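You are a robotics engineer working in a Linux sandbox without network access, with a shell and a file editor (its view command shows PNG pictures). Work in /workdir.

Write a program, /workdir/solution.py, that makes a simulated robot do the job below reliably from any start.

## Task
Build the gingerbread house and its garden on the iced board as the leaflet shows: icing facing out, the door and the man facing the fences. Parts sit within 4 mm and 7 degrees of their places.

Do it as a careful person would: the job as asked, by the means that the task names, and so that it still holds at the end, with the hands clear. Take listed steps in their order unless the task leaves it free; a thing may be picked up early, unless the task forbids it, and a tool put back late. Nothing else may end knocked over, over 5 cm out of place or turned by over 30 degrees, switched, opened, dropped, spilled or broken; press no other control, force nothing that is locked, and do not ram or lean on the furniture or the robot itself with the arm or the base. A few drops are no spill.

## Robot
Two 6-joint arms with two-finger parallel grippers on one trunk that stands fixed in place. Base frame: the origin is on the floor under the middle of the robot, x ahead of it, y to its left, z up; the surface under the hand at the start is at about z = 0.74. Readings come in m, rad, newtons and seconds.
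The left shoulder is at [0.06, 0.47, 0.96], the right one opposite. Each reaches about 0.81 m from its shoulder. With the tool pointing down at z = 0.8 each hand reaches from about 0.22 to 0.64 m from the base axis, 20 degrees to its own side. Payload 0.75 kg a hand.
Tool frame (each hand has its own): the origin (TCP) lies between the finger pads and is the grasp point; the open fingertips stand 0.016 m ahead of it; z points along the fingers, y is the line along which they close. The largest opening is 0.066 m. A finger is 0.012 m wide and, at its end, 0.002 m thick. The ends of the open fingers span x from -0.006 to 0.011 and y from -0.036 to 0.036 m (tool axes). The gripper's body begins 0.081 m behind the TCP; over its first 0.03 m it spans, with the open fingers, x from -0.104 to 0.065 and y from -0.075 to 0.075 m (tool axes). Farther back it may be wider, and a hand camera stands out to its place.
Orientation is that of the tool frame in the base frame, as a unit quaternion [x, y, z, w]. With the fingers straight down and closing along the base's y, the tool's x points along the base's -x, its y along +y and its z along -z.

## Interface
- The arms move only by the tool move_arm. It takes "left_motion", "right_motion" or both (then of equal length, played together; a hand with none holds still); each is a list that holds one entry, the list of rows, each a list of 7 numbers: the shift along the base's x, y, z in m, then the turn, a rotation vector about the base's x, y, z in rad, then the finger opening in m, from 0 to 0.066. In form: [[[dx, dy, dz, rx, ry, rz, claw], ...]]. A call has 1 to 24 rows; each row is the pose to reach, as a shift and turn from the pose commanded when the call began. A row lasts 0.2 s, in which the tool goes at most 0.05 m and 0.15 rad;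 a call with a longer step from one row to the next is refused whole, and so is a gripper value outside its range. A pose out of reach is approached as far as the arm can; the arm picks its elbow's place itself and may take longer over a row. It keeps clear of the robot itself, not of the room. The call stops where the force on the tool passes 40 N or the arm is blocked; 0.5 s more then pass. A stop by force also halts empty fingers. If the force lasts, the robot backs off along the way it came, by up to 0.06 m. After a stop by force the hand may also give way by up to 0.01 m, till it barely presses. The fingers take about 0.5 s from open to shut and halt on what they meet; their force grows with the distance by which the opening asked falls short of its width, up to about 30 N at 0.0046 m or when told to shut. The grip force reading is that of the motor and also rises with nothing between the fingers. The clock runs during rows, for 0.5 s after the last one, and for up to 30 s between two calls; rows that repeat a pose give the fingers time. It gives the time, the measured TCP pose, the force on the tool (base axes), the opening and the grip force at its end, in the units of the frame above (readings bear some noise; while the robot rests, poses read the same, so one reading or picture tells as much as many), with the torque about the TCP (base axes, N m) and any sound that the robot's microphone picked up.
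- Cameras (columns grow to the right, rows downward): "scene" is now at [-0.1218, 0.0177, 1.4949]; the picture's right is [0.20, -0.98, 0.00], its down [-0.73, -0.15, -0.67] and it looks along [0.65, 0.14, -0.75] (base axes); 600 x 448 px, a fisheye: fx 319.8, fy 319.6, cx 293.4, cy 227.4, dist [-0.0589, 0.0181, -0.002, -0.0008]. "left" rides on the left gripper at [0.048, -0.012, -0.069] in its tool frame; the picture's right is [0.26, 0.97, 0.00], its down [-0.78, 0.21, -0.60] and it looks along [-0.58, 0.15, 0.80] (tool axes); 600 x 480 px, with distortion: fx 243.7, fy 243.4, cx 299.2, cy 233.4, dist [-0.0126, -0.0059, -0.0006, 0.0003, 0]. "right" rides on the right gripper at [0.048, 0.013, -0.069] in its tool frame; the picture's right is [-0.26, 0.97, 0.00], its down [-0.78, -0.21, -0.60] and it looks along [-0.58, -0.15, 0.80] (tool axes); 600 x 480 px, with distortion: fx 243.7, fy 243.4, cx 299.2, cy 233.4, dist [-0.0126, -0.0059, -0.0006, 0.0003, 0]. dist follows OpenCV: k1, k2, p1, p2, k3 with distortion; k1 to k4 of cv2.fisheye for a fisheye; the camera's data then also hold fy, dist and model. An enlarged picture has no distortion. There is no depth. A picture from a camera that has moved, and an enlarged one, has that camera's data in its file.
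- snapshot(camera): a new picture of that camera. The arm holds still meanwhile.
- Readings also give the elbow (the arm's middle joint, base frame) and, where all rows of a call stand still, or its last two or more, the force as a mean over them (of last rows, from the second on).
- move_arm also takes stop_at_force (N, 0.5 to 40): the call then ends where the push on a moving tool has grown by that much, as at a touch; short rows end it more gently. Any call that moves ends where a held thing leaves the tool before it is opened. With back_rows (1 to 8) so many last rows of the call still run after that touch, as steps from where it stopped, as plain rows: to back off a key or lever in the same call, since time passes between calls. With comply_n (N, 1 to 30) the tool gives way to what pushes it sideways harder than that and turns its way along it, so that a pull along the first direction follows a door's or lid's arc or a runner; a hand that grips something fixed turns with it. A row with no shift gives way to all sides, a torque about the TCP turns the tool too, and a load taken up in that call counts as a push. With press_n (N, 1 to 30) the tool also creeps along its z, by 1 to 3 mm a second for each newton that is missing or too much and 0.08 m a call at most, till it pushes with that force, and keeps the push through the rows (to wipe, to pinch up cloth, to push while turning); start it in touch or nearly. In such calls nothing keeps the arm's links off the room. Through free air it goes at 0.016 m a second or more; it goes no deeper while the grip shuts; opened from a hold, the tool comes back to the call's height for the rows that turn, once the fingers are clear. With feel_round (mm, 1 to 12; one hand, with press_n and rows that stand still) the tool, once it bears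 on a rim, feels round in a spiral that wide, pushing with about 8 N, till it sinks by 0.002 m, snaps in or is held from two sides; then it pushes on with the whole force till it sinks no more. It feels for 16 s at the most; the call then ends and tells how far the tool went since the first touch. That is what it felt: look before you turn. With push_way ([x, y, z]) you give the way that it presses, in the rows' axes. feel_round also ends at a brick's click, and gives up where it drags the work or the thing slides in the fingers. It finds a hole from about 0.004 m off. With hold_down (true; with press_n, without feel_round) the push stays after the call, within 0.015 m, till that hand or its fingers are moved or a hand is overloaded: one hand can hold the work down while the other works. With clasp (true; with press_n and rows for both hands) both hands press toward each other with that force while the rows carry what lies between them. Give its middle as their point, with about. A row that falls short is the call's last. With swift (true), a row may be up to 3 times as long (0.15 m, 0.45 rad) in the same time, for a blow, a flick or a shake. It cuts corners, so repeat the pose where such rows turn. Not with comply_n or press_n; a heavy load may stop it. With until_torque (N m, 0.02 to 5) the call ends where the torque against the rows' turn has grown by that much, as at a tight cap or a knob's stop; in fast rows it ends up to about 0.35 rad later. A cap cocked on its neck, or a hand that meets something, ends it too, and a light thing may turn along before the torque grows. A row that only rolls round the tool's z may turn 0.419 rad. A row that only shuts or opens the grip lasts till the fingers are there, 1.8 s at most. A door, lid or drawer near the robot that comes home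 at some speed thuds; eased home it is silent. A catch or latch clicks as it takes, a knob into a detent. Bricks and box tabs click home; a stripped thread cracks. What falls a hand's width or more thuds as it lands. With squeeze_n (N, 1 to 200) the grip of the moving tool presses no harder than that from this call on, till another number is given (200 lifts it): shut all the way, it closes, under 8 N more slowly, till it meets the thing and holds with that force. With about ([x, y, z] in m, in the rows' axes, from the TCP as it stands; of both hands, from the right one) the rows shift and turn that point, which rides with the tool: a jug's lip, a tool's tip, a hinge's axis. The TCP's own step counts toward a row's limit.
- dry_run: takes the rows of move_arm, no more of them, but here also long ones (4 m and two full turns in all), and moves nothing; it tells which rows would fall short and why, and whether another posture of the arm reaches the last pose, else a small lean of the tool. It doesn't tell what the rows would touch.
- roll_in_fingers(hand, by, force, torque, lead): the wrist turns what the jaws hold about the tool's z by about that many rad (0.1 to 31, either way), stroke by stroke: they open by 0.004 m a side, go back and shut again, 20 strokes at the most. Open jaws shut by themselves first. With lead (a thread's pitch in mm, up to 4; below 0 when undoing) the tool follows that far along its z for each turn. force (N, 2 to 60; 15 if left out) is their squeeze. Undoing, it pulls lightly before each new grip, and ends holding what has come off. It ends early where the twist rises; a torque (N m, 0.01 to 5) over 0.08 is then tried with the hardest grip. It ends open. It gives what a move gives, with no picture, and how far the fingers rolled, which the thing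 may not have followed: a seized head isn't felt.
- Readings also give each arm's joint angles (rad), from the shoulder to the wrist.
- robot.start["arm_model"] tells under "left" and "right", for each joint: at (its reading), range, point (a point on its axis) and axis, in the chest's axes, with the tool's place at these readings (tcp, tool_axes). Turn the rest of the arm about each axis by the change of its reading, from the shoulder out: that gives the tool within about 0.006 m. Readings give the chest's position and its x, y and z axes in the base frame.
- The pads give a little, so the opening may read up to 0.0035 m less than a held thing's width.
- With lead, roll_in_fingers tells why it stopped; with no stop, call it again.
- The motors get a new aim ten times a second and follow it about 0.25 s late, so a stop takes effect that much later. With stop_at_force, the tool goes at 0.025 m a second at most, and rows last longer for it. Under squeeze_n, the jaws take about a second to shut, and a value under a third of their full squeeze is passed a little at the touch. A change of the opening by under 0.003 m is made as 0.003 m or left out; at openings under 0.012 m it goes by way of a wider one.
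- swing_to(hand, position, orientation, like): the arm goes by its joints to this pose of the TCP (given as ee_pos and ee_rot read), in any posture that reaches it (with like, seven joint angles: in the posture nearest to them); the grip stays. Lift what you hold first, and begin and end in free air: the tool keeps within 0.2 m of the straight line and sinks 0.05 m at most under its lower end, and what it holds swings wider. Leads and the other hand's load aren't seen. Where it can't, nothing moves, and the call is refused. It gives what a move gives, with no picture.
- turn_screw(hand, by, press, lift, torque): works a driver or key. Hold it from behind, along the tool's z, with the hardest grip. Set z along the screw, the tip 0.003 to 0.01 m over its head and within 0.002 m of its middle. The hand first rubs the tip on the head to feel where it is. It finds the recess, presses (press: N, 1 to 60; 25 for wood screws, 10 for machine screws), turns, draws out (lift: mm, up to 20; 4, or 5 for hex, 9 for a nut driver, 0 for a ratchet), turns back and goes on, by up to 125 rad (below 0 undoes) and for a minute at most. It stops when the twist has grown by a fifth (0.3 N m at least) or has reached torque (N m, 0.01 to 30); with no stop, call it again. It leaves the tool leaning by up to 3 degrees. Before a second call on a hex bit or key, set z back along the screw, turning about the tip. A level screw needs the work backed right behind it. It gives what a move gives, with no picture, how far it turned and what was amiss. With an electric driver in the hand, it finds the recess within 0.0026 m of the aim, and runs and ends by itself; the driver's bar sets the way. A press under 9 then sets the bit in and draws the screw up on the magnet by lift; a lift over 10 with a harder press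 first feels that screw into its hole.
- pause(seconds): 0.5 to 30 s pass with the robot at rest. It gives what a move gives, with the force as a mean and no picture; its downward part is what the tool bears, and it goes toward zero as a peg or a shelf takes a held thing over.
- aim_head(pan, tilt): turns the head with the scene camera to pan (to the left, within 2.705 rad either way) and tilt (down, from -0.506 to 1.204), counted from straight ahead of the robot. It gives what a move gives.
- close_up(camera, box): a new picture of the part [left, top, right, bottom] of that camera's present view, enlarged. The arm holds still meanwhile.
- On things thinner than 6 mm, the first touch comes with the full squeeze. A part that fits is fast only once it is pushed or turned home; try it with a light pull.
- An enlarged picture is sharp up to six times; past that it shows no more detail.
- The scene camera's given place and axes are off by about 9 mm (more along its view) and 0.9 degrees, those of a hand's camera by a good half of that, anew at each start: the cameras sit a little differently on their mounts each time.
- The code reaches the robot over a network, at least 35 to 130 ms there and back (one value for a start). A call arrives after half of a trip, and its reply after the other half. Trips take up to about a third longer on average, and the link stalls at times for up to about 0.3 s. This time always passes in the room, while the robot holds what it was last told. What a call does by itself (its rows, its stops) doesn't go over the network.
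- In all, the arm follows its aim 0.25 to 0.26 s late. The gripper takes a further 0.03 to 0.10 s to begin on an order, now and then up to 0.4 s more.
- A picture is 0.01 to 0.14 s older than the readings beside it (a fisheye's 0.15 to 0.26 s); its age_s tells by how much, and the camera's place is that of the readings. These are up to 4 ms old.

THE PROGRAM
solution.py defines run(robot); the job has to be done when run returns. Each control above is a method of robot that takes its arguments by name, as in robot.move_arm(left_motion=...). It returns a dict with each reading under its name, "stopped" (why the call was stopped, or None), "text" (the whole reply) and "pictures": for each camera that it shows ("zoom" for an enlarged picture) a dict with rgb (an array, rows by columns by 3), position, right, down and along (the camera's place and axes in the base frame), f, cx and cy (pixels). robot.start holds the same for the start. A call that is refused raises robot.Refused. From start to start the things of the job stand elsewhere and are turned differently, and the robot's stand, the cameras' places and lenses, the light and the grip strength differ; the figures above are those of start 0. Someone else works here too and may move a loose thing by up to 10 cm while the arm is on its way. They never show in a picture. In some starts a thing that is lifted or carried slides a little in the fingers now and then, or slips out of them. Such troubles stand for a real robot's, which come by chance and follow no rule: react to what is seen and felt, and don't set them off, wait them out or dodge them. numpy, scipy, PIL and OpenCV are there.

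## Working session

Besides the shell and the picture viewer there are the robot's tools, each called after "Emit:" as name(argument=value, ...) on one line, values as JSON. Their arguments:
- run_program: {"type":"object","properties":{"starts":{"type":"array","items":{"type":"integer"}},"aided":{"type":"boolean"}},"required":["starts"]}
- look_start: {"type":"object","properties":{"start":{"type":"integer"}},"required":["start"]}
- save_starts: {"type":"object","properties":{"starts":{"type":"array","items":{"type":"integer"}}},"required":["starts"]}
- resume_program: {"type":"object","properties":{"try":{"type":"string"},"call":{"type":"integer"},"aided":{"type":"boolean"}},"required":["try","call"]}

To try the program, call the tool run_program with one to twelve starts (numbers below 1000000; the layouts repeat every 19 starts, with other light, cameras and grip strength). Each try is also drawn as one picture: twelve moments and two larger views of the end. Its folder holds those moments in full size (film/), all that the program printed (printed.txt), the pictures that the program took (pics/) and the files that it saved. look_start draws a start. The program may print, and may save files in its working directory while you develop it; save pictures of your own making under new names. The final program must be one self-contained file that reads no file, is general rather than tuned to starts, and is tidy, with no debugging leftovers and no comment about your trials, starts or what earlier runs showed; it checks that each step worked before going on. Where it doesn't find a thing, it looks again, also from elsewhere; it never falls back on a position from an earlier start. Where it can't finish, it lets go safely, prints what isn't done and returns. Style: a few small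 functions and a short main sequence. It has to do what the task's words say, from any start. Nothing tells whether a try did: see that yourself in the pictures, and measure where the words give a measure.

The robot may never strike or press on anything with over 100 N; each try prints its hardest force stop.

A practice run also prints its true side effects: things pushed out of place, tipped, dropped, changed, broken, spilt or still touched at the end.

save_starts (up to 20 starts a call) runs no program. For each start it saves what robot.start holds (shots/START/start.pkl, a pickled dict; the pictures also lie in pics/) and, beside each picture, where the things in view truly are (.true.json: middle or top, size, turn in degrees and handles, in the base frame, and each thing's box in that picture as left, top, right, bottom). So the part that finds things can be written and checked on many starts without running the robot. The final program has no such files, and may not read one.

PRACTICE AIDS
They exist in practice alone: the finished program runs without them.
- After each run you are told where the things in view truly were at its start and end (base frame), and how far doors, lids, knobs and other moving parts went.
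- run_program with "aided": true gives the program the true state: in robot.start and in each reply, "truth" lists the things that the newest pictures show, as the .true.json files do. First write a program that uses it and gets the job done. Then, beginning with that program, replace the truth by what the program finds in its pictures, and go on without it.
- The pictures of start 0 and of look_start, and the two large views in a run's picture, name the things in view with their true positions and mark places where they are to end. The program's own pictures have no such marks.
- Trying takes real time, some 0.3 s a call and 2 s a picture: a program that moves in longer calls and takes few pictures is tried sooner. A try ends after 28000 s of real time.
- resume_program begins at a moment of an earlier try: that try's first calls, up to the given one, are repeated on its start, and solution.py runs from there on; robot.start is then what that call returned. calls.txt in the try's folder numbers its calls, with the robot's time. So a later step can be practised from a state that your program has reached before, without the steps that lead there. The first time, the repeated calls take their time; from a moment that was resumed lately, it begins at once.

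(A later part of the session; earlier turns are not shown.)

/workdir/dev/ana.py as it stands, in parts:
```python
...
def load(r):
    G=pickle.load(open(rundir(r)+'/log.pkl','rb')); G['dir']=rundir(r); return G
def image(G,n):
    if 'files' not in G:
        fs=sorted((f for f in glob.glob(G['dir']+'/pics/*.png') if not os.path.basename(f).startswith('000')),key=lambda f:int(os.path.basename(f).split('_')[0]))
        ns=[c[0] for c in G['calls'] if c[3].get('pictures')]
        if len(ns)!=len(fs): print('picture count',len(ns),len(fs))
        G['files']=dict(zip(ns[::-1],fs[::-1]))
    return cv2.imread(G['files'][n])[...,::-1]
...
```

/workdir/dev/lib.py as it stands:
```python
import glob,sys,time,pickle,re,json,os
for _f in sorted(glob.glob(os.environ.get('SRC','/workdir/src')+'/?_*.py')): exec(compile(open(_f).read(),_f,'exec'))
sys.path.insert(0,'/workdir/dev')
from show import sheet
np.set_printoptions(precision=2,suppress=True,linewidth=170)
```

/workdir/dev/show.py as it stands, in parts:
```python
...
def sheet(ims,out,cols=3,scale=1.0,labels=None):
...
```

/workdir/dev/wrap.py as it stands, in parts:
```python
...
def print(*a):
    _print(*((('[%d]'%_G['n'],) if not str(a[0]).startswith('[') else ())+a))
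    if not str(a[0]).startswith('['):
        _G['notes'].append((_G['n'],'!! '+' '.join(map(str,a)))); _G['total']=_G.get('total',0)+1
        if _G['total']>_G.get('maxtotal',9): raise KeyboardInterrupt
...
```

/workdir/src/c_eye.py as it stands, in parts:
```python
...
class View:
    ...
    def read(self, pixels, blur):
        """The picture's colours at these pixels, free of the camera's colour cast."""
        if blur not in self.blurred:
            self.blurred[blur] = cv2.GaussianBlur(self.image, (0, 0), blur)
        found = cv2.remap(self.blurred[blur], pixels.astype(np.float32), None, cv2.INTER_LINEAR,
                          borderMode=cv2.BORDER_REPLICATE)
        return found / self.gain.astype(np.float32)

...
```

Emit:
run_program(starts=[96,97,98,99,102,103,104,107,108,110,111,113], aided=true)

```text
start 96: the program ran to its end; ended at 471 s after 223 calls; force stops 0; side effects: none; picture: runs/016_start96/film.png
truly, at the start (base frame, m): iced board middle [0.462, -0.042, 0.756], turned -90.0 degrees; gingerbread door gable middle [0.51, 0.22, 0.812], turned -94.0 degrees; gingerbread window gable middle [0.58, 0.214, 0.812], turned -94.0 degrees; gingerbread side wall middle [0.371, 0.23, 0.783], turned -94.0 degrees; gingerbread side wall middle [0.441, 0.225, 0.783], turned -94.0 degrees; gingerbread roof middle [0.382, 0.356, 0.754], turned -90.0 degrees; gingerbread roof middle [0.675, 0.342, 0.754], turned 69.0 degrees; biscuit tree middle [0.548, -0.275, 0.793], turned -87.0 degrees; biscuit tree middle [0.553, -0.359, 0.793], turned -87.0 degrees; gingerbread man middle [0.466, -0.322, 0.786], turned -87.0 degrees; wafer fence middle [0.379, -0.284, 0.772], turned -87.0 degrees; wafer fence middle [0.383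, -0.368, 0.772], turned -87.0 degrees; red lollipop middle [0.606, -0.315, 0.748], turned 12.0 degrees; yellow lollipop middle [0.57, -0.458, 0.748], turned 170.0 degrees; candy stick middle [0.339, -0.486, 0.758], turned -57.0 degrees; wall stand middle [0.476, 0.222, 0.751], turned -94.0 degrees
truly, at the end (base frame, m): iced board middle [0.462, -0.042, 0.756], turned -90.0 degrees; gingerbread door gable middle [0.511, 0.219, 0.812], turned -94.0 degrees; gingerbread window gable middle [0.581, 0.214, 0.812], turned -94.0 degrees; gingerbread side wall middle [0.496, 0.009, 0.785], turned 180.0 degrees; gingerbread side wall middle [0.448, 0.536, 0.744], turned 85.0 degrees; gingerbread roof middle [0.382, 0.356, 0.754], turned -90.0 degrees; gingerbread roof middle [0.675, 0.342, 0.754], turned 69.0 degrees; biscuit tree middle [0.548, -0.275, 0.793], turned -87.0 degrees; gingerbread man middle [0.405, -0.042, 0.788], turned -90.0 degrees; wafer fence middle [0.379, -0.284, 0.772], turned -87.0 degrees; wafer fence middle [0.383, -0.368, 0.772], turned -87.0 degrees; candy stick middle [0.339, -0.486, 0.758], turned -57.0 degrees; trimmings stand middle [0.466, -0.322, 0.754], turned -87.0 degrees; wall stand middle [0.476, 0.222, 0.751], turned -94.0 degrees; leaflet middle [0.783, -0.074, 0.873], turned -90.0 degrees; candy rest middle [0.339, -0.486, 0.748], turned -57.0 degrees
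[67] layout 1 unknown ['red lollipop']
[67] JOB drop 2 35
[93] PEEK lying believed [450. 531. 745.] tilt 90 true [(array([448., 536., 744.]), {'tilt': 90})] None
[136] PEEK filled believed [450. 531. 744.] tilt 90 true [(array([448., 536., 744.]), {'tilt': 90})] None
[136] JOB dent 1 7
[149] squeezed door gable 7
[151] JOB dent 0 9
[164] squeezed window gable 9
[166] JOB drop 11
[187] PEEK lying believed [ 526. -514.  762.] tilt 77 true [(array([ 533., -508.,  761.]), {'tilt': 77})] None
[223] PEEK filled believed [402. -48. 787.] tilt 0 true [(array([405., -42., 788.]), {'tilt': 0})] None
calls 223 sim 469 s real 1417 s cpu 101 s

start 97: the program ran to its end; ended at 482 s after 225 calls; force stops 0; side effects: none; picture: runs/016_start97/film.png
truly, at the start (base frame, m): iced board middle [0.427, -0.148, 0.756], turned -90.0 degrees; gingerbread door gable middle [0.486, 0.11, 0.812], turned -92.0 degrees; gingerbread window gable middle [0.557, 0.108, 0.812], turned -92.0 degrees; gingerbread side wall middle [0.347, 0.114, 0.783], turned -92.0 degrees; gingerbread side wall middle [0.417, 0.112, 0.783], turned -92.0 degrees; gingerbread roof middle [0.352, 0.342, 0.754], turned -90.0 degrees; gingerbread roof middle [0.715, 0.247, 0.754], turned 126.0 degrees; biscuit tree middle [0.517, -0.378, 0.793], turned -90.0 degrees; biscuit tree middle [0.517, -0.462, 0.793], turned -90.0 degrees; gingerbread man middle [0.432, -0.42, 0.786], turned -90.0 degrees; wafer fence middle [0.347, -0.378, 0.772], turned -90.0 degrees; wafer fence middle [0.347, -0.462, 0.772], turned -90.0 degrees; red lollipop middle [0.313, -0.67, 0.748], turned 20.0 degrees; yellow lollipop middle [0.575, -0.637, 0.748], turned -22.0 degrees; candy stick middle [0.366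, -0.591, 0.758], turned -91.0 degrees; wall stand middle [0.452, 0.111, 0.751], turned -92.0 degrees
truly, at the end (base frame, m): iced board middle [0.427, -0.148, 0.756], turned -90.0 degrees; gingerbread door gable middle [0.414, -0.148, 0.814], turned -90.0 degrees; gingerbread window gable middle [0.5, 0.129, 0.766], turned -93.0 degrees; gingerbread side wall middle [0.348, 0.115, 0.783], turned -92.0 degrees; gingerbread side wall middle [0.418, 0.112, 0.783], turned -93.0 degrees; gingerbread roof middle [0.347, -0.15, 0.779], turned 0.0 degrees; gingerbread roof middle [0.728, 0.269, 0.754], turned 125.0 degrees; biscuit tree middle [0.517, -0.378, 0.793], turned -90.0 degrees; biscuit tree middle [0.517, -0.462, 0.793], turned -90.0 degrees; gingerbread man middle [0.432, -0.42, 0.786], turned -90.0 degrees; wafer fence middle [0.347, -0.378, 0.772], turned -90.0 degrees; wafer fence middle [0.347, -0.462, 0.772], turned -90.0 degrees; red lollipop middle [0.313, -0.67, 0.748], turned 20.0 degrees; yellow lollipop middle [0.575, -0.637, 0.748], turned -22.0 degrees; candy stick middle [0.366, -0.591, 0.758], turned -91.0 degrees; trimmings stand middle [0.432, -0.42, 0.754], turned -90.0 degrees
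[72] layout 2 unknown []
[72] JOB drop 1
[94] PEEK lying believed [534. 133. 802.] tilt 32 true [(array([540., 132., 805.]), {'tilt': 33})] None
[129] PEEK filled believed [ 411. -149.  813.] tilt 0 true [(array([ 414., -148.,  814.]), {'tilt': 0})] None
[129] JOB drop 0
[157] PEEK lying believed [495. 129. 767.] tilt 91 true [(array([500., 129., 766.]), {'tilt': 90})] None
[157] no grip gets the window gable to its place
[163] no grip gets the window gable to its place
[165] PEEK filled believed [495. 130. 767.] tilt 90 true [(array([500., 129., 766.]), {'tilt': 90})] None
[165] JOB drop 4
[189] PEEK lying believed [722. 272. 754.] tilt 0 true [(array([728., 269., 754.]), {'tilt': 0})] None
[225] PEEK filled believed [722. 272. 754.] tilt 0 true [(array([728., 269., 754.]), {'tilt': 0})] None
calls 225 sim 481 s real 1407 s cpu 126 s

start 98: the program ran to its end; ended at 643 s after 314 calls; force stops 0; side effects: none; picture: runs/016_start98/film.png
truly, at the start (base frame, m): iced board middle [0.462, -0.042, 0.756], turned -90.0 degrees; gingerbread door gable middle [0.497, 0.22, 0.812], turned -89.0 degrees; gingerbread window gable middle [0.568, 0.221, 0.812], turned -89.0 degrees; gingerbread side wall middle [0.358, 0.219, 0.783], turned -89.0 degrees; gingerbread side wall middle [0.428, 0.22, 0.783], turned -89.0 degrees; gingerbread roof middle [0.361, 0.459, 0.754], turned 36.0 degrees; gingerbread roof middle [0.642, 0.375, 0.754], turned -133.0 degrees; biscuit tree middle [0.563, -0.292, 0.793], turned -92.0 degrees; biscuit tree middle [0.56, -0.376, 0.793], turned -92.0 degrees; gingerbread man middle [0.476, -0.33, 0.786], turned -92.0 degrees; wafer fence middle [0.393, -0.285, 0.772], turned -92.0 degrees; wafer fence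 middle [0.39, -0.369, 0.772], turned -92.0 degrees; red lollipop middle [0.701, -0.452, 0.748], turned 15.0 degrees; yellow lollipop middle [0.426, -0.468, 0.772], turned -110.0 degrees; candy stick middle [0.505, -0.493, 0.758], turned -105.0 degrees; wall stand middle [0.463, 0.22, 0.751], turned -89.0 degrees
truly, at the end (base frame, m): iced board middle [0.462, -0.042, 0.756], turned -90.0 degrees; gingerbread door gable middle [0.497, 0.22, 0.812], turned -89.0 degrees; gingerbread window gable middle [0.568, 0.221, 0.812], turned -89.0 degrees; gingerbread side wall middle [0.358, 0.219, 0.783], turned -89.0 degrees; gingerbread side wall middle [0.428, 0.22, 0.783], turned -89.0 degrees; gingerbread roof middle [0.361, 0.459, 0.754], turned 36.0 degrees; gingerbread roof middle [0.642, 0.375, 0.754], turned -133.0 degrees; wafer fence middle [0.469, -0.545, 0.743], turned -13.0 degrees; wafer fence middle [0.369, 0.008, 0.775], turned 90.0 degrees; red lollipop middle [0.701, -0.452, 0.748], turned 15.0 degrees; candy stick middle [0.505, -0.493, 0.758], turned -105.0 degrees; wall stand middle [0.463, 0.22, 0.751], turned -89.0 degrees; trimmings stand middle [0.477, -0.33, 0.754], turned -92.0 degrees; leaflet middle [0.786, -0.049, 0.873], turned -90.0 degrees
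[67] layout 3 unknown ['red lollipop']
[67] JOB drop 8
[104] PEEK lying believed [ 612. -371.  748.] tilt 94 true [(array([ 615., -370.,  748.]), {'tilt': 94})] None
[104] no grip gets the tree to its place
[117] no grip gets the tree to its place
[120] PEEK filled believed [ 612. -372.  748.] tilt 94 true [(array([ 615., -370.,  748.]), {'tilt': 94})] None
[120] JOB drop 11 35
[144] PEEK lying believed [ 450. -636.  744.] tilt 90 true [(array([ 455., -635.,  744.]), {'tilt': 90})] None
[197] PEEK filled believed [401. -43. 787.] tilt 1 true [(array([405., -42., 788.]), {'tilt': 0})] None
[197] JOB fill 10
[252] misfit 0.36430823045096516
[252] JOB drop 12 35
[280] PEEK lying believed [ 465. -546.  745.] tilt 88 true [(array([ 469., -545.,  743.]), {'tilt': 90})] None
[314] PEEK filled believed [ 465. -546.  745.] tilt 88 true [(array([ 469., -545.,  743.]), {'tilt': 90})] None
calls 314 sim 642 s real 1962 s cpu 138 s

start 99: the program ran to its end; ended at 758 s after 364 calls; force stops 0; side effects: none; picture: runs/016_start99/film.png
truly, at the start (base frame, m): iced board middle [0.462, 0.028, 0.756], turned -90.0 degrees; gingerbread door gable middle [0.509, 0.264, 0.812], turned -94.0 degrees; gingerbread window gable middle [0.58, 0.258, 0.812], turned -94.0 degrees; gingerbread side wall middle [0.371, 0.274, 0.783], turned -94.0 degrees; gingerbread side wall middle [0.44, 0.269, 0.783], turned -94.0 degrees; gingerbread roof middle [0.362, 0.487, 0.754], turned 167.0 degrees; gingerbread roof middle [0.676, 0.441, 0.754], turned -155.0 degrees; biscuit tree middle [0.592, -0.244, 0.793], turned -103.0 degrees; biscuit tree middle [0.572, -0.326, 0.793], turned -103.0 degrees; gingerbread man middle [0.499, -0.265, 0.786], turned -103.0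 degrees; wafer fence middle [0.426, -0.205, 0.772], turned -103.0 degrees; wafer fence middle [0.407, -0.287, 0.772], turned -103.0 degrees; red lollipop middle [0.391, -0.165, 0.758], turned 115.0 degrees; yellow lollipop middle [0.367, -0.274, 0.772], turned 169.0 degrees; candy stick middle [0.459, -0.423, 0.758], turned -90.0 degrees; wall stand middle [0.475, 0.266, 0.751], turned -94.0 degrees
truly, at the end (base frame, m): iced board middle [0.462, 0.028, 0.756], turned -90.0 degrees; gingerbread door gable middle [0.564, 0.489, 0.749], turned -174.0 degrees; gingerbread window gable middle [0.543, 0.028, 0.814], turned 90.0 degrees; gingerbread side wall middle [0.371, 0.274, 0.783], turned -94.0 degrees; gingerbread side wall middle [0.44, 0.269, 0.783], turned -94.0 degrees; gingerbread roof middle [0.36, 0.488, 0.754], turned 168.0 degrees; gingerbread roof middle [0.676, 0.441, 0.754], turned -155.0 degrees; biscuit tree middle [0.592, -0.244, 0.793], turned -103.0 degrees; biscuit tree middle [0.572, -0.326, 0.793], turned -103.0 degrees; gingerbread man middle [0.499, -0.265, 0.786], turned -103.0 degrees; wafer fence middle [0.426, -0.205, 0.772], turned -103.0 degrees; wafer fence middle [0.407, -0.287, 0.772], turned -103.0 degrees; red lollipop middle [0.391, -0.165, 0.758], turned 115.0 degrees; yellow lollipop middle [0.422, -0.085, 0.791], turned 3.0 degrees; candy stick middle [0.459, -0.423, 0.758], turned -90.0 degrees; leaflet middle [0.784, 0.029, 0.873], turned -89.0 degrees
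[70] layout 4 unknown []
[70] JOB peg 1 12 75 -35
[93] PEEK lying believed [489. 459. 743.] tilt 90 true [(array([486., 458., 745.]), {'tilt': 90})] None
[93] peg option 9.9 left 75 7
[102] PEEK gripped believed [490. 459. 744.] tilt 89 true [(array([486., 458., 745.]), {'tilt': 90})] 13.0
[104] PEEK arc 1 believed [486. 460. 764.] tilt 79 true [(array([480., 461., 775.]), {'tilt': 90})] 12.7
[107] PEEK arc 3 believed [466. 471. 799.] tilt 60 true [(array([450., 476., 831.]), {'tilt': 90})] 12.7
[111] PEEK arc 6 believed [416. 496. 820.] tilt 45 true [(array([368., 517., 867.]), {'tilt': 90})] 12.7
[113] PEEK arc 7 believed [415. 496. 850.] tilt 45 true [(array([366., 518., 897.]), {'tilt': 90})] 12.7
[116] PEEK checked [False] believed [415. 496. 850.] tilt 45 true [(array([367., 518., 898.]), {'tilt': 90})] 12.7
[121] PEEK examined believed [340. 101. 957.] tilt 28 true [(array([ 363.,   84., 1015.]), {'tilt': 90})] 12.7
[127] the door gable isn't where it should be
[135] the door gable isn't where it should be
[143] the door gable isn't where it should be
[151] the door gable isn't where it should be
[159] the door gable isn't where it should be
[159] SKIP peg 1 12 75 -35 
[185] the door gable goes askew
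[211] the door gable isn't where it should be
[215] JOB fill 10
[266] misfit 0.5568255697852525
[266] JOB peg 0 7 75 35
[291] PEEK lying believed [572. 589. 750.] tilt 88 true [(array([568., 588., 750.]), {'tilt': 89})] None
[291] peg option 7.0 left 75 7
[299] PEEK gripped believed [573. 590. 752.] tilt 89 true [(array([569., 589., 749.]), {'tilt': 89})] 13.5
[301] PEEK arc 1 believed [574. 594. 771.] tilt 79 true [(array([570., 593., 768.]), {'tilt': 79})] 13.2
[304] PEEK arc 3 believed [579. 616. 803.] tilt 61 true [(array([576., 621., 805.]), {'tilt': 67})] 13.2
[308] PEEK arc 6 believed [591. 670. 823.] tilt 46 true [(array([596., 706., 840.]), {'tilt': 66})] 13.2
[310] PEEK arc 7 believed [591. 670. 853.] tilt 46 true [(array([595., 705., 868.]), {'tilt': 66})] 13.2
[313] PEEK checked [False] believed [591. 670. 853.] tilt 46 true [(array([596., 705., 868.]), {'tilt': 66})] 13.2
[319] PEEK examined believed [334. 100. 957.] tilt 65 true [(array([327., 100., 958.]), {'tilt': 67})] 13.2
[364] PEEK filled believed [548.  28. 813.] tilt 0 true [(array([543.,  28., 814.]), {'tilt': 0})] None
calls 364 sim 756 s real 2518 s cpu 151 s

start 102: the program ran to its end; ended at 554 s after 274 calls; force stops 0; side effects: none; picture: runs/016_start102/film.png
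truly, at the start (base frame, m): iced board middle [0.498, -0.007, 0.756], turned -90.0 degrees; gingerbread door gable middle [0.537, 0.243, 0.812], turned -90.0 degrees; gingerbread window gable middle [0.608, 0.243, 0.812], turned -90.0 degrees; gingerbread side wall middle [0.398, 0.243, 0.783], turned -90.0 degrees; gingerbread side wall middle [0.468, 0.243, 0.783], turned -90.0 degrees; gingerbread roof middle [0.426, 0.435, 0.754], turned -95.0 degrees; gingerbread roof middle [0.756, 0.422, 0.754], turned 176.0 degrees; biscuit tree middle [0.637, -0.257, 0.793], turned -87.0 degrees; biscuit tree middle [0.64, -0.341, 0.793], turned -87.0 degrees; gingerbread man middle [0.553, -0.303, 0.786], turned -87.0 degrees; wafer fence middle [0.467, -0.265, 0.772], turned -87.0 degrees; wafer fence middle [0.47, -0.348, 0.772], turned -87.0 degrees; red lollipop middle [0.349, -0.207, 0.748], turned 16.0 degrees; yellow lollipop middle [0.497, -0.449, 0.759], turned 125.0 degrees; candy stick middle [0.564, -0.447, 0.758], turned -103.0 degrees; trimmings stand middle [0.553, -0.303, 0.754], turned -87.0 degrees
truly, at the end (base frame, m): iced board middle [0.498, -0.007, 0.756], turned -90.0 degrees; gingerbread door gable middle [0.537, 0.243, 0.812], turned -90.0 degrees; gingerbread window gable middle [0.608, 0.243, 0.812], turned -90.0 degrees; gingerbread side wall middle [0.534, -0.057, 0.785], turned 0.0 degrees; gingerbread side wall middle [0.535, 0.044, 0.785], turned -179.0 degrees; gingerbread roof middle [0.426, 0.435, 0.754], turned -95.0 degrees; gingerbread roof middle [0.756, 0.422, 0.754], turned 176.0 degrees; biscuit tree middle [0.455, -0.606, 0.744], turned 143.0 degrees; biscuit tree middle [0.558, -0.121, 0.796], turned -90.0 degrees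; gingerbread man middle [0.553, -0.303, 0.786], turned -87.0 degrees; wafer fence middle [0.467, -0.265, 0.772], turned -87.0 degrees; wafer fence middle [0.47, -0.348, 0.772], turned -87.0 degrees; red lollipop middle [0.349, -0.207, 0.748], turned 16.0 degrees; yellow lollipop middle [0.497, -0.449, 0.759], turned 125.0 degrees; candy stick middle [0.564, -0.447, 0.758], turned -103.0 degrees; trimmings stand middle [0.553, -0.303, 0.754], turned -87.0 degrees
[73] layout 7 unknown []
[73] JOB fill 2
[119] misfit 0.38770158264686055
[119] JOB drop 3 -35
[144] PEEK lying believed [444. 546. 745.] tilt 89 true [(array([436., 547., 743.]), {'tilt': 90})] None
[203] PEEK filled believed [536. -60. 784.] tilt 1 true [(array([534., -57., 785.]), {'tilt': 0})] None
[203] JOB drop 8 35
[239] PEEK lying believed [ 453. -609.  745.] tilt 90 true [(array([ 455., -606.,  744.]), {'tilt': 90})] None
[274] PEEK filled believed [ 453. -609.  745.] tilt 89 true [(array([ 455., -606.,  744.]), {'tilt': 90})] None
calls 274 sim 554 s real 1724 s cpu 137 s

start 103: the program ran to its end; ended at 303 s after 125 calls; force stops 0; side effects: none; picture: runs/016_start103/film.png
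truly, at the start (base frame, m): iced board middle [0.392, 0.028, 0.756], turned -90.0 degrees; gingerbread door gable middle [0.453, 0.266, 0.812], turned -95.0 degrees; gingerbread window gable middle [0.524, 0.259, 0.812], turned -95.0 degrees; gingerbread side wall middle [0.315, 0.279, 0.783], turned -95.0 degrees; gingerbread side wall middle [0.384, 0.272, 0.783], turned -95.0 degrees; gingerbread roof middle [0.338, 0.443, 0.754], turned -121.0 degrees; gingerbread roof middle [0.5, 0.518, 0.754], turned 13.0 degrees; biscuit tree middle [0.485, -0.212, 0.793], turned -84.0 degrees; biscuit tree middle [0.493, -0.296, 0.793], turned -84.0 degrees; gingerbread man middle [0.404, -0.262, 0.786], turned -84.0 degrees; wafer fence middle [0.315, -0.229, 0.772], turned -84.0 degrees; wafer fence middle [0.324, -0.313, 0.772], turned -84.0 degrees; red lollipop middle [0.525, -0.063, 0.752], turned 28.0 degrees; yellow lollipop middle [0.211, -0.173, 0.748], turned -180.0 degrees; candy stick middle [0.43, -0.418, 0.758], turned -128.0 degrees; wall stand middle [0.419, 0.269, 0.751], turned -95.0 degrees
truly, at the end (base frame, m): iced board middle [0.392, 0.028, 0.756], turned -90.0 degrees; gingerbread door gable middle [0.444, 0.224, 0.767], turned -95.0 degrees; gingerbread window gable middle [0.536, 0.259, 0.811], turned -95.0 degrees; gingerbread side wall middle [0.315, 0.279, 0.783], turned -95.0 degrees; gingerbread side wall middle [0.379, 0.273, 0.783], turned -95.0 degrees; gingerbread roof middle [0.338, 0.443, 0.754], turned -121.0 degrees; gingerbread roof middle [0.5, 0.518, 0.754], turned 13.0 degrees; biscuit tree middle [0.485, -0.212, 0.793], turned -84.0 degrees; biscuit tree middle [0.493, -0.296, 0.793], turned -84.0 degrees; gingerbread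 man middle [0.404, -0.262, 0.786], turned -84.0 degrees; wafer fence middle [0.315, -0.229, 0.772], turned -84.0 degrees; wafer fence middle [0.324, -0.313, 0.772], turned -84.0 degrees; red lollipop middle [0.525, -0.063, 0.752], turned 28.0 degrees; candy stick middle [0.43, -0.418, 0.758], turned -128.0 degrees; candy rest middle [0.43, -0.418, 0.748], turned -128.0 degrees
[72] layout 8 unknown ['yellow lollipop']
[72] JOB peg 1 5 75 35
[96] PEEK lying believed [634. 530. 745.] tilt 90 true [(array([632., 533., 744.]), {'tilt': 90})] None
[96] peg option 11.8 left 63 7
[107] PEEK gripped believed [637. 533. 747.] tilt 90 true [(array([634., 535., 744.]), {'tilt': 90})] 13.4
[109] PEEK arc 1 believed [640. 535. 767.] tilt 80 true [(array([637., 537., 762.]), {'tilt': 80})] 13.2
[112] PEEK arc 3 believed [660. 544. 803.] tilt 61 true [(array([663., 549., 806.]), {'tilt': 68})] 13.2
[116] PEEK arc 6 believed [711. 569. 825.] tilt 46 true [(array([744., 589., 841.]), {'tilt': 66})] 13.2
[118] PEEK arc 7 believed [711. 569. 855.] tilt 46 true [(array([744., 588., 869.]), {'tilt': 66})] 13.2
[121] PEEK checked [False] believed [711. 569. 855.] tilt 46 true [(array([744., 588., 870.]), {'tilt': 66})] 13.2
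[124] SKIP peg 1 5 75 35 the left arm stopped: stopped in row 7 (left hand): the held thing left the tool; the commanded pose is now the measured one
calls 125 sim 303 s real 869 s cpu 79 s

start 104: the program ran to its end; ended at 597 s after 296 calls; force stops 0; side effects: none; picture: runs/016_start104/film.png
truly, at the start (base frame, m): iced board middle [0.533, -0.042, 0.756], turned -90.0 degrees; gingerbread door gable middle [0.579, 0.214, 0.812], turned -100.0 degrees; gingerbread window gable middle [0.649, 0.202, 0.812], turned -100.0 degrees; gingerbread side wall middle [0.442, 0.238, 0.783], turned -100.0 degrees; gingerbread side wall middle [0.511, 0.226, 0.783], turned -100.0 degrees; gingerbread roof middle [0.418, 0.406, 0.754], turned -31.0 degrees; gingerbread roof middle [0.771, 0.365, 0.754], turned -11.0 degrees; biscuit tree middle [0.651, -0.302, 0.793], turned -101.0 degrees; biscuit tree middle [0.635, -0.385, 0.793], turned -101.0 degrees; gingerbread man middle [0.559, -0.328, 0.786], turned -101.0 degrees; wafer fence middle [0.484, -0.27, 0.772], turned -101.0 degrees; wafer fence middle [0.468, -0.353, 0.772], turned -101.0 degrees; red lollipop middle [0.436, -0.396, 0.754], turned 41.0 degrees; yellow lollipop middle [0.483, -0.219, 0.748], turned -86.0 degrees; candy stick middle [0.42, -0.474, 0.758], turned -56.0 degrees; trimmings stand middle [0.559, -0.328, 0.754], turned -101.0 degrees
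truly, at the end (base frame, m): iced board middle [0.533, -0.042, 0.756], turned -90.0 degrees; gingerbread door gable middle [0.521, -0.042, 0.814], turned -91.0 degrees; gingerbread window gable middle [0.614, -0.043, 0.814], turned 91.0 degrees; gingerbread side wall middle [0.568, -0.093, 0.785], turned 0.0 degrees; gingerbread side wall middle [0.568, 0.009, 0.785], turned -180.0 degrees; gingerbread roof middle [0.418, 0.406, 0.754], turned -31.0 degrees; gingerbread roof middle [0.771, 0.365, 0.754], turned -11.0 degrees; biscuit tree middle [0.651, -0.302, 0.793], turned -101.0 degrees; biscuit tree middle [0.635, -0.385, 0.793], turned -101.0 degrees; gingerbread man middle [0.559, -0.328, 0.786], turned -101.0 degrees; wafer fence middle [0.484, -0.27, 0.772], turned -101.0 degrees; wafer fence middle [0.468, -0.353, 0.772], turned -101.0 degrees; red lollipop middle [0.436, -0.396, 0.754], turned 41.0 degrees; yellow lollipop middle [0.483, -0.219, 0.748], turned -86.0 degrees; candy stick middle [0.42, -0.474, 0.758], turned -56.0 degrees; wall stand middle [0.545, 0.221, 0.751], turned -100.0 degrees
[67] layout 9 unknown []
[67] JOB fill 0
[150] misfit 0.04146790662263961
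[150] JOB fill 1
[192] misfit 0.02638404215339031
[192] JOB fill 2
[237] misfit 0.7003639373614098
[237] JOB fill 3
[296] misfit 0.08314766182783452
calls 296 sim 596 s real 1995 s cpu 127 s

start 107: the program ran to its end; ended at 329 s after 141 calls; force stops 0; side effects: none; picture: runs/016_start107/film.png
truly, at the start (base frame, m): iced board middle [0.392, -0.113, 0.756], turned -90.0 degrees; gingerbread door gable middle [0.448, 0.139, 0.812], turned -88.0 degrees; gingerbread window gable middle [0.518, 0.142, 0.812], turned -88.0 degrees; gingerbread side wall middle [0.309, 0.133, 0.783], turned -88.0 degrees; gingerbread side wall middle [0.379, 0.136, 0.783], turned -88.0 degrees; gingerbread roof middle [0.353, 0.386, 0.754], turned -47.0 degrees; gingerbread roof middle [0.599, 0.341, 0.754], turned -126.0 degrees; biscuit tree middle [0.482, -0.343, 0.793], turned -90.0 degrees; biscuit tree middle [0.482, -0.427, 0.793], turned -90.0 degrees; gingerbread man middle [0.397, -0.385, 0.786], turned -90.0 degrees; wafer fence middle [0.312, -0.343, 0.772], turned -90.0 degrees; wafer fence middle [0.312, -0.427, 0.772], turned -90.0 degrees; red lollipop middle [0.518, -0.166, 0.748], turned -175.0 degrees; yellow lollipop middle [0.519, -0.367, 0.753], turned -137.0 degrees; candy stick middle [0.426, -0.572, 0.758], turned -116.0 degrees; wall stand middle [0.414, 0.138, 0.751], turned -88.0 degrees
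truly, at the end (base frame, m): iced board middle [0.392, -0.113, 0.756], turned -90.0 degrees; gingerbread door gable middle [0.661, 0.468, 0.745], turned 13.0 degrees; gingerbread window gable middle [0.472, 0.449, 0.744], turned -47.0 degrees; gingerbread side wall middle [0.309, 0.133, 0.783], turned -88.0 degrees; gingerbread side wall middle [0.379, 0.136, 0.783], turned -88.0 degrees; gingerbread roof middle [0.352, 0.385, 0.754], turned -46.0 degrees; gingerbread roof middle [0.599, 0.341, 0.754], turned -126.0 degrees; biscuit tree middle [0.482, -0.343, 0.793], turned -90.0 degrees; biscuit tree middle [0.482, -0.427, 0.793], turned -90.0 degrees; gingerbread man middle [0.397, -0.385, 0.786], turned -90.0 degrees; wafer fence middle [0.312, -0.343, 0.772], turned -90.0 degrees; wafer fence middle [0.312, -0.427, 0.772], turned -90.0 degrees; red lollipop middle [0.518, -0.166, 0.748], turned -175.0 degrees; candy stick middle [0.426, -0.572, 0.758], turned -116.0 degrees; candy rest middle [0.426, -0.572, 0.748], turned -116.0 degrees; trimmings stand middle [0.397, -0.385, 0.754], turned -90.0 degrees
[61] layout 12 unknown ['red lollipop']
[61] JOB peg 1 15 75 35
[88] PEEK lying believed [656. 471. 744.] tilt 90 true [(array([661., 468., 745.]), {'tilt': 90})] None
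[88] peg option inf left 75 5.5
[88] SKIP peg 1 15 75 35 no peg grip
[90] JOB peg 0 5 75 -35 0.3
[113] PEEK lying believed [461. 451. 743.] tilt 89 true [(array([467., 449., 744.]), {'tilt': 90})] None
[113] peg option 18.6 left 87 5.5
[124] PEEK gripped believed [464. 452. 749.] tilt 89 true [(array([471., 449., 744.]), {'tilt': 89})] 12.7
[126] PEEK arc 1 believed [464. 448. 769.] tilt 79 true [(array([472., 449., 744.]), {'tilt': 90})] 0.0
[129] PEEK arc 3 believed [463. 425. 804.] tilt 60 true [(array([472., 449., 744.]), {'tilt': 90})] 0.0
[133] PEEK arc 6 believed [462. 368. 826.] tilt 45 true [(array([472., 449., 744.]), {'tilt': 90})] 0.0
[135] PEEK arc 7 believed [462. 368. 856.] tilt 45 true [(array([472., 449., 744.]), {'tilt': 90})] 0.0
[135] SKIP peg 0 5 75 -35 0.3 the window gable has left the hand
[137] the window gable has left the hand
[138] the window gable has left the hand
[139] the window gable has left the hand
calls 141 sim 329 s real 912 s cpu 79 s

start 108: the program ran to its end; ended at 638 s after 324 calls; force stops 0; side effects: none; picture: runs/016_start108/film.png
truly, at the start (base frame, m): iced board middle [0.427, -0.007, 0.756], turned -90.0 degrees; gingerbread door gable middle [0.47, 0.229, 0.812], turned -91.0 degrees; gingerbread window gable middle [0.541, 0.228, 0.812], turned -91.0 degrees; gingerbread side wall middle [0.331, 0.232, 0.783], turned -91.0 degrees; gingerbread side wall middle [0.401, 0.231, 0.783], turned -91.0 degrees; gingerbread roof middle [0.347, 0.391, 0.754], turned -90.0 degrees; gingerbread roof middle [0.565, 0.474, 0.754], turned 73.0 degrees; biscuit tree middle [0.556, -0.258, 0.793], turned -98.0 degrees; biscuit tree middle [0.545, -0.341, 0.793], turned -98.0 degrees; gingerbread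 man middle [0.466, -0.289, 0.786], turned -98.0 degrees; wafer fence middle [0.387, -0.236, 0.772], turned -98.0 degrees; wafer fence middle [0.376, -0.319, 0.772], turned -98.0 degrees; red lollipop middle [0.592, -0.409, 0.748], turned 136.0 degrees; yellow lollipop middle [0.595, -0.189, 0.753], turned 145.0 degrees; candy stick middle [0.34, -0.431, 0.758], turned -115.0 degrees; wall stand middle [0.436, 0.23, 0.751], turned -91.0 degrees
truly, at the end (base frame, m): iced board middle [0.427, -0.007, 0.756], turned -90.0 degrees; gingerbread door gable middle [0.415, -0.007, 0.814], turned -90.0 degrees; gingerbread window gable middle [0.508, -0.007, 0.814], turned 90.0 degrees; gingerbread side wall middle [0.331, 0.232, 0.783], turned -91.0 degrees; gingerbread side wall middle [0.401, 0.23, 0.783], turned -91.0 degrees; gingerbread roof middle [0.347, 0.391, 0.754], turned -90.0 degrees; gingerbread roof middle [0.565, 0.474, 0.754], turned 73.0 degrees; biscuit tree middle [0.556, -0.258, 0.793], turned -98.0 degrees; biscuit tree middle [0.545, -0.341, 0.793], turned -98.0 degrees; gingerbread man middle [0.466, -0.289, 0.786], turned -98.0 degrees; wafer fence middle [0.387, -0.236, 0.772], turned -98.0 degrees; wafer fence middle [0.376, -0.319, 0.772], turned -98.0 degrees; red lollipop middle [0.592, -0.409, 0.748], turned 136.0 degrees; yellow lollipop middle [0.386, -0.12, 0.791], turned -82.0 degrees; candy stick middle [0.34, -0.431, 0.758], turned -115.0 degrees; leaflet middle [0.746, -0.007, 0.873], turned -90.0 degrees
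[68] layout 13 unknown []
[68] JOB peg 1 10 75 35
[92] PEEK lying believed [404. 583. 746.] tilt 90 true [(array([411., 579., 745.]), {'tilt': 90})] None
[92] peg option 8.4 left 75 7
[100] PEEK gripped believed [405. 581. 746.] tilt 90 true [(array([410., 579., 745.]), {'tilt': 90})] 13.4
[102] PEEK arc 1 believed [402. 584. 766.] tilt 80 true [(array([406., 584., 777.]), {'tilt': 90})] 13.1
[105] PEEK arc 3 believed [389. 602. 802.] tilt 61 true [(array([386., 611., 834.]), {'tilt': 90})] 13.1
[109] PEEK arc 6 believed [355. 648. 824.] tilt 46 true [(array([331., 684., 871.]), {'tilt': 89})] 13.1
[111] PEEK arc 7 believed [355. 648. 854.] tilt 46 true [(array([330., 685., 900.]), {'tilt': 90})] 13.1
[114] PEEK checked [False] believed [355. 648. 854.] tilt 46 true [(array([331., 685., 900.]), {'tilt': 90})] 13.1
[121] PEEK examined believed [ 382.   93. 1030.] tilt 140 true [(array([ 389.,   91., 1028.]), {'tilt': 140})] 13.1
[159] PEEK filled believed [411.  -5. 813.] tilt 0 true [(array([415.,  -7., 814.]), {'tilt': 0})] None
[159] JOB fill 10
[211] misfit 0.4170997028197106
[211] JOB peg 0 5 75 35
[240] PEEK lying believed [383. 582. 745.] tilt 90 true [(array([390., 578., 744.]), {'tilt': 90})] None
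[240] peg option 9.0 left 75 7
[247] PEEK gripped believed [385. 583. 745.] tilt 90 true [(array([390., 578., 744.]), {'tilt': 90})] 14.7
[249] PEEK arc 1 believed [381. 584. 765.] tilt 79 true [(array([386., 579., 765.]), {'tilt': 81})] 13.4
[252] PEEK arc 3 believed [359. 586. 800.] tilt 61 true [(array([353., 583., 815.]), {'tilt': 75})] 13.4
[256] PEEK arc 6 believed [302. 593. 821.] tilt 45 true [(array([262., 592., 852.]), {'tilt': 75})] 13.4
[258] PEEK arc 7 believed [302. 593. 851.] tilt 45 true [(array([261., 591., 880.]), {'tilt': 75})] 13.4
[261] PEEK checked [False] believed [302. 593. 851.] tilt 45 true [(array([262., 592., 881.]), {'tilt': 74})] 13.4
[266] PEEK examined believed [355.  89. 961.] tilt 79 true [(array([363.,  86., 960.]), {'tilt': 79})] 13.4
[324] PEEK filled believed [503.  -4. 813.] tilt 0 true [(array([508.,  -7., 814.]), {'tilt': 0})] None
calls 324 sim 637 s real 2005 s cpu 141 s

start 110: the program ran to its end; ended at 1470 s after 471 calls; force stops 0; side effects: none; picture: runs/016_start110/film.png
truly, at the start (base frame, m): iced board middle [0.427, -0.078, 0.756], turned -90.0 degrees; gingerbread door gable middle [0.466, 0.172, 0.812], turned -90.0 degrees; gingerbread window gable middle [0.537, 0.172, 0.812], turned -90.0 degrees; gingerbread side wall middle [0.327, 0.172, 0.783], turned -90.0 degrees; gingerbread side wall middle [0.397, 0.172, 0.783], turned -90.0 degrees; gingerbread roof middle [0.347, 0.32, 0.754], turned -90.0 degrees; gingerbread roof middle [0.681, 0.361, 0.754], turned 69.0 degrees; biscuit tree middle [0.59, -0.367, 0.793], turned -105.0 degrees; biscuit tree middle [0.568, -0.448, 0.793], turned -105.0 degrees; gingerbread man middle [0.497, -0.386, 0.786], turned -105.0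 degrees; wafer fence middle [0.426, -0.323, 0.772], turned -105.0 degrees; wafer fence middle [0.404, -0.404, 0.772], turned -105.0 degrees; red lollipop middle [0.731, -0.502, 0.748], turned 22.0 degrees; yellow lollipop middle [0.38, -0.685, 0.752], turned 27.0 degrees; candy stick middle [0.433, -0.516, 0.758], turned -100.0 degrees; wall stand middle [0.432, 0.172, 0.751], turned -90.0 degrees
truly, at the end (base frame, m): iced board middle [0.427, -0.078, 0.756], turned -90.0 degrees; gingerbread door gable middle [0.477, 0.172, 0.812], turned -90.0 degrees; gingerbread window gable middle [0.518, 0.172, 0.809], turned -90.0 degrees; gingerbread side wall middle [0.327, 0.172, 0.783], turned -90.0 degrees; gingerbread side wall middle [0.437, 0.153, 0.77], turned -90.0 degrees; gingerbread roof middle [0.347, 0.32, 0.754], turned -90.0 degrees; gingerbread roof middle [0.681, 0.361, 0.754], turned 69.0 degrees; biscuit tree middle [0.59, -0.367, 0.793], turned -105.0 degrees; biscuit tree middle [0.568, -0.448, 0.793], turned -105.0 degrees; gingerbread man middle [0.497, -0.386, 0.786], turned -105.0 degrees; wafer fence middle [0.436, -0.348, 0.772], turned -105.0 degrees; wafer fence middle [0.404, -0.404, 0.772], turned -105.0 degrees; red lollipop middle [0.387, 0.034, 0.791], turned -56.0 degrees; yellow lollipop middle [0.38, -0.685, 0.752], turned 27.0 degrees; candy stick middle [0.433, -0.516, 0.758], turned -100.0 degrees; candy rest middle [0.433, -0.516, 0.748], turned -100.0 degrees
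[72] layout 15 unknown []
[72] JOB drop 2
[97] PEEK lying believed [435. 150. 769.] tilt 61 true [(array([437., 153., 770.]), {'tilt': 61})] None
[97] no grip gets the side wall to its place
[105] no grip gets the side wall to its place
[108] PEEK filled believed [435. 150. 775.] tilt 61 true [(array([437., 153., 770.]), {'tilt': 61})] None
[108] JOB dent 1 11
[116] SKIP dent 1 11 the fingers missed the door gable
[118] JOB dent 0 13
[128] squeezed window gable 13
[129] JOB fill 9
[161] misfit 0.060648851155532105
[161] JOB drop 12
[469] SKIP drop 12 can't find the fence
calls 471 sim 1470 s real 3899 s cpu 481 s

start 111: the program ran to its end; ended at 495 s after 246 calls; force stops 0; side effects: none; picture: runs/016_start111/film.png
truly, at the start (base frame, m): iced board middle [0.392, 0.028, 0.756], turned -90.0 degrees; gingerbread door gable middle [0.444, 0.283, 0.812], turned -96.0 degrees; gingerbread window gable middle [0.515, 0.276, 0.812], turned -96.0 degrees; gingerbread side wall middle [0.306, 0.297, 0.783], turned -96.0 degrees; gingerbread side wall middle [0.376, 0.29, 0.783], turned -96.0 degrees; gingerbread roof middle [0.32, 0.533, 0.754], turned -97.0 degrees; gingerbread roof middle [0.595, 0.447, 0.754], turned 119.0 degrees; biscuit tree middle [0.473, -0.227, 0.793], turned -92.0 degrees; biscuit tree middle [0.471, -0.311, 0.793], turned -92.0 degrees; gingerbread man middle [0.387, -0.266, 0.786], turned -92.0 degrees; wafer fence middle [0.303, -0.222, 0.772], turned -92.0 degrees; wafer fence middle [0.301, -0.306, 0.772], turned -92.0 degrees; red lollipop middle [0.588, -0.157, 0.748], turned 156.0 degrees; yellow lollipop middle [0.704, -0.34, 0.748], turned 65.0 degrees; candy stick middle [0.386, -0.415, 0.758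], turned -103.0 degrees; wall stand middle [0.41, 0.286, 0.751], turned -96.0 degrees
truly, at the end (base frame, m): iced board middle [0.392, 0.028, 0.756], turned -90.0 degrees; gingerbread door gable middle [0.379, 0.028, 0.814], turned -90.0 degrees; gingerbread window gable middle [0.515, 0.276, 0.812], turned -96.0 degrees; gingerbread side wall middle [0.306, 0.297, 0.783], turned -96.0 degrees; gingerbread side wall middle [0.376, 0.29, 0.783], turned -96.0 degrees; gingerbread roof middle [0.316, 0.531, 0.754], turned -97.0 degrees; gingerbread roof middle [0.595, 0.447, 0.754], turned 119.0 degrees; biscuit tree middle [0.473, -0.227, 0.793], turned -92.0 degrees; biscuit tree middle [0.471, -0.311, 0.793], turned -92.0 degrees; gingerbread man middle [0.387, -0.266, 0.786], turned -92.0 degrees; wafer fence middle [0.303, -0.222, 0.772], turned -92.0 degrees; wafer fence middle [0.301, -0.306, 0.772], turned -92.0 degrees; red lollipop middle [0.353, 0.141, 0.791], turned -42.0 degrees; yellow lollipop middle [0.353, -0.083, 0.791], turned -70.0 degrees; candy stick middle [0.386, -0.415, 0.758], turned -103.0 degrees; trimmings stand middle [0.387, -0.266, 0.754], turned -92.0 degrees
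[70] layout 16 unknown []
[70] JOB peg 1 5 87 -35
[94] PEEK lying believed [462. 573. 745.] tilt 89 true [(array([462., 574., 745.]), {'tilt': 90})] None
[94] peg option 9.8 left 75 7
[101] PEEK gripped believed [462. 569. 745.] tilt 89 true [(array([462., 571., 745.]), {'tilt': 90})] 14.0
[103] PEEK arc 1 believed [458. 570. 766.] tilt 79 true [(array([457., 572., 764.]), {'tilt': 80})] 13.5
[106] PEEK arc 3 believed [437. 576. 800.] tilt 61 true [(array([430., 579., 804.]), {'tilt': 65})] 13.5
[110] PEEK arc 6 believed [382. 591. 822.] tilt 46 true [(array([345., 602., 842.]), {'tilt': 64})] 13.5
[112] PEEK arc 7 believed [382. 591. 852.] tilt 46 true [(array([345., 602., 870.]), {'tilt': 63})] 13.5
[115] PEEK checked [ True] believed [383. 591. 851.] tilt 47 true [(array([346., 602., 870.]), {'tilt': 63})] 13.5
[118] PEEK tilt 20 believed [404. 585. 891.] tilt 52 true [(array([361., 597., 896.]), {'tilt': 52})] 13.5
[120] PEEK tilt 40 believed [423. 581. 899.] tilt 63 true [(array([381., 593., 888.]), {'tilt': 46})] 13.5
[122] PEEK tilt 60 believed [438. 577. 914.] tilt 75 true [(array([402., 587., 890.]), {'tilt': 45})] 13.5
[125] PEEK checked believed [438. 577. 914.] tilt 75 true [(array([402., 587., 890.]), {'tilt': 45})] 13.5
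[167] PEEK filled believed [380.  28. 813.] tilt 0 true [(array([379.,  28., 814.]), {'tilt': 0})] None
[167] JOB fill 9
[208] misfit 0.1319303170494728
[208] JOB fill 10
[246] misfit 0.397056714435952
calls 246 sim 495 s real 1545 s cpu 101 s

start 113: the program ran to its end; ended at 304 s after 118 calls; force stops 0; side effects: none; picture: runs/016_start113/film.png
truly, at the start (base frame, m): iced board middle [0.392, 0.028, 0.756], turned -90.0 degrees; gingerbread door gable middle [0.455, 0.287, 0.812], turned -89.0 degrees; gingerbread window gable middle [0.526, 0.289, 0.812], turned -89.0 degrees; gingerbread side wall middle [0.316, 0.284, 0.783], turned -89.0 degrees; gingerbread side wall middle [0.386, 0.286, 0.783], turned -89.0 degrees; gingerbread roof middle [0.307, 0.509, 0.754], turned 115.0 degrees; gingerbread roof middle [0.555, 0.554, 0.754], turned 172.0 degrees; biscuit tree middle [0.484, -0.204, 0.793], turned -88.0 degrees; biscuit tree middle [0.487, -0.288, 0.793], turned -88.0 degrees; gingerbread man middle [0.4, -0.248, 0.786], turned -88.0 degrees; wafer fence middle [0.314, -0.209, 0.772], turned -88.0 degrees; wafer fence middle [0.317, -0.293, 0.772], turned -88.0 degrees; red lollipop middle [0.285, -0.368, 0.748], turned 127.0 degrees; yellow lollipop middle [0.62, -0.427, 0.748], turned 81.0 degrees; candy stick middle [0.552, -0.375, 0.758], turned -82.0 degrees; wall stand middle [0.421, 0.287, 0.751], turned -89.0 degrees
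truly, at the end (base frame, m): iced board middle [0.392, 0.028, 0.756], turned -90.0 degrees; gingerbread door gable middle [0.62, 0.399, 0.745], turned -5.0 degrees; gingerbread window gable middle [0.701, 0.572, 0.744], turned -88.0 degrees; gingerbread side wall middle [0.316, 0.284, 0.783], turned -89.0 degrees; gingerbread side wall middle [0.386, 0.286, 0.783], turned -89.0 degrees; gingerbread roof middle [0.307, 0.509, 0.754], turned 115.0 degrees; gingerbread roof middle [0.555, 0.554, 0.754], turned 172.0 degrees; biscuit tree middle [0.484, -0.204, 0.793], turned -88.0 degrees; biscuit tree middle [0.487, -0.288, 0.793], turned -88.0 degrees; gingerbread man middle [0.4, -0.248, 0.786], turned -88.0 degrees; wafer fence middle [0.314, -0.209, 0.772], turned -88.0 degrees; wafer fence middle [0.317, -0.293, 0.772], turned -88.0 degrees; red lollipop middle [0.285, -0.368, 0.748], turned 127.0 degrees; yellow lollipop middle [0.62, -0.427, 0.748], turned 81.0 degrees; candy stick middle [0.552, -0.375, 0.758], turned -82.0 degrees
[70] layout 18 unknown []
[70] JOB peg 1 5 63 35 0.5
[94] PEEK lying believed [620. 397. 744.] tilt 90 true [(array([620., 399., 745.]), {'tilt': 90})] None
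[94] peg option inf left 63 5.5
[94] SKIP peg 1 5 63 35 0.5 no peg grip
[95] JOB peg 0 8 75 35
[117] PEEK lying believed [701. 569. 744.] tilt 90 true [(array([701., 572., 744.]), {'tilt': 90})] None
[117] peg option inf left 75 5.5
[117] SKIP peg 0 8 75 35 no peg grip
calls 118 sim 304 s real 835 s cpu 88 s
```

```bash
cd /workdir && cat dev/t38.py | head -30; timeout 100 python - <<'E'
import sys
__name__='x'; exec(open('/workdir/dev/ana.py').read())
for r in '16:97','16:110','16:98','16:107','16:113','14:52':
    G=load(r); print(r,[(n,t) for n,(t,_) in G['cks'].items()][:14])
E
```

```text
__name__='x'; exec(open('/workdir/dev/ana.py').read())
G=load('14:64'); w=_loads(G['cks'][215][1]); part=next(t for t in w.things if t.kind is SIDE and t.parent is not w.board); place=STEPS[1][1]
grips=grips_of(SIDE); print(w.board.T[:3,3], [a.offsets/DEG for a in w.arms], [twist_of(a.parent.T)[:3]/MM for a in w.arms], (footing(w,place)[:3,3]-w.board.T[:3,3])/MM)
print([(t.kind.name,twist_of(t.local)[3:]/DEG,t.local[:3,3]/MM) for t in w.carried_by(w.board)])
def show(goal):
    for arm in w.arms:
        way=way_in(w,goal)
        c=grip_costs(w,part,way,arm,grips.poses,grips.gaps)[0]
        hands=way[0]@grips.poses; q=arm.solve(np.array([hands,hands@BACK,*(T@grips.poses for T in way[1:])])); ok=np.isfinite(strain(q).max(0))
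        print('  ',arm.name,'reach',ok.sum(),'free',np.isfinite(c).sum())
        for k in np.flatnonzero(ok)[:12]:
            r=[room_of(arm,q[j,k,None],grips.gaps[k],w.obstacles(part),0.02)[0]/MM for j in range(len(q))]
            if min(r)>-3: print('     ',grips.pinches[k].point,'%.1f'%c[k],hands[k][:3,2],hands[k][2,0].round(1),q[0,k],np.round(r,0))
for g in leanings(place): print('lean %.0f'%(np.arccos(g.lean[2,2])/DEG)); show(g)
16:97 [(72, 'plan door gable'), (94, 'plan door gable'), (106, 'plan door gable'), (129, 'plan window gable'), (157, 'plan window gable'), (163, 'plan window gable'), (165, 'plan roof'), (189, 'plan roof'), (200, 'plan roof'), (225, 'end')]
16:110 [(72, 'plan side wall'), (97, 'plan side wall'), (105, 'plan side wall'), (108, 'plan door gable'), (118, 'plan window gable'), (129, 'plan red lollipop'), (139, 'plan red lollipop'), (161, 'plan fence'), (471, 'end')]
16:98 [(67, 'plan tree'), (104, 'plan tree'), (117, 'plan tree'), (120, 'plan man'), (144, 'plan man'), (155, 'plan man'), (172, 'plan man'), (197, 'plan yellow lollipop'), (209, 'plan yellow lollipop'), (227, 'plan yellow lollipop'), (252, 'plan fence'), (280, 'plan fence'), (291, 'plan fence'), (314, 'end')]
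16:107 [(61, 'plan door gable'), (90, 'plan window gable'), (141, 'end')]
16:113 [(70, 'plan door gable'), (95, 'plan window gable'), (118, 'end')]
14:52 [(333, 'plan window gable'), (345, 'plan window gable'), (361, 'plan window gable'), (365, 'plan window gable'), (390, 'plan door gable'), (403, 'plan door gable'), (416, 'plan door gable'), (421, 'plan door gable'), (425, 'plan door gable'), (430, 'plan door gable'), (434, 'plan door gable'), (439, 'plan door gable'), (443, 'plan door gable'), (448, 'end')]
```

```bash
cd /workdir && timeout 100 python - <<'E'
import sys
__name__='x'; exec(open('/workdir/dev/ana.py').read())
ims=[];lab=[]
for r,n in ('16:97',157),('16:110',97),('16:98',104),('16:110',190),('16:107',88),('16:113',94):
    G=load(r); k=max(c[0] for c in G['calls'] if c[3].get('pictures') and c[0]<=n and c[2].get('camera')=='scene'); ims.append(np.ascontiguousarray(image(G,k))); lab.append(f'{r} {k}')
sheet(ims,'/workdir/pics/m.png',3,0.6,lab)
E
```

```text
(no output)
```

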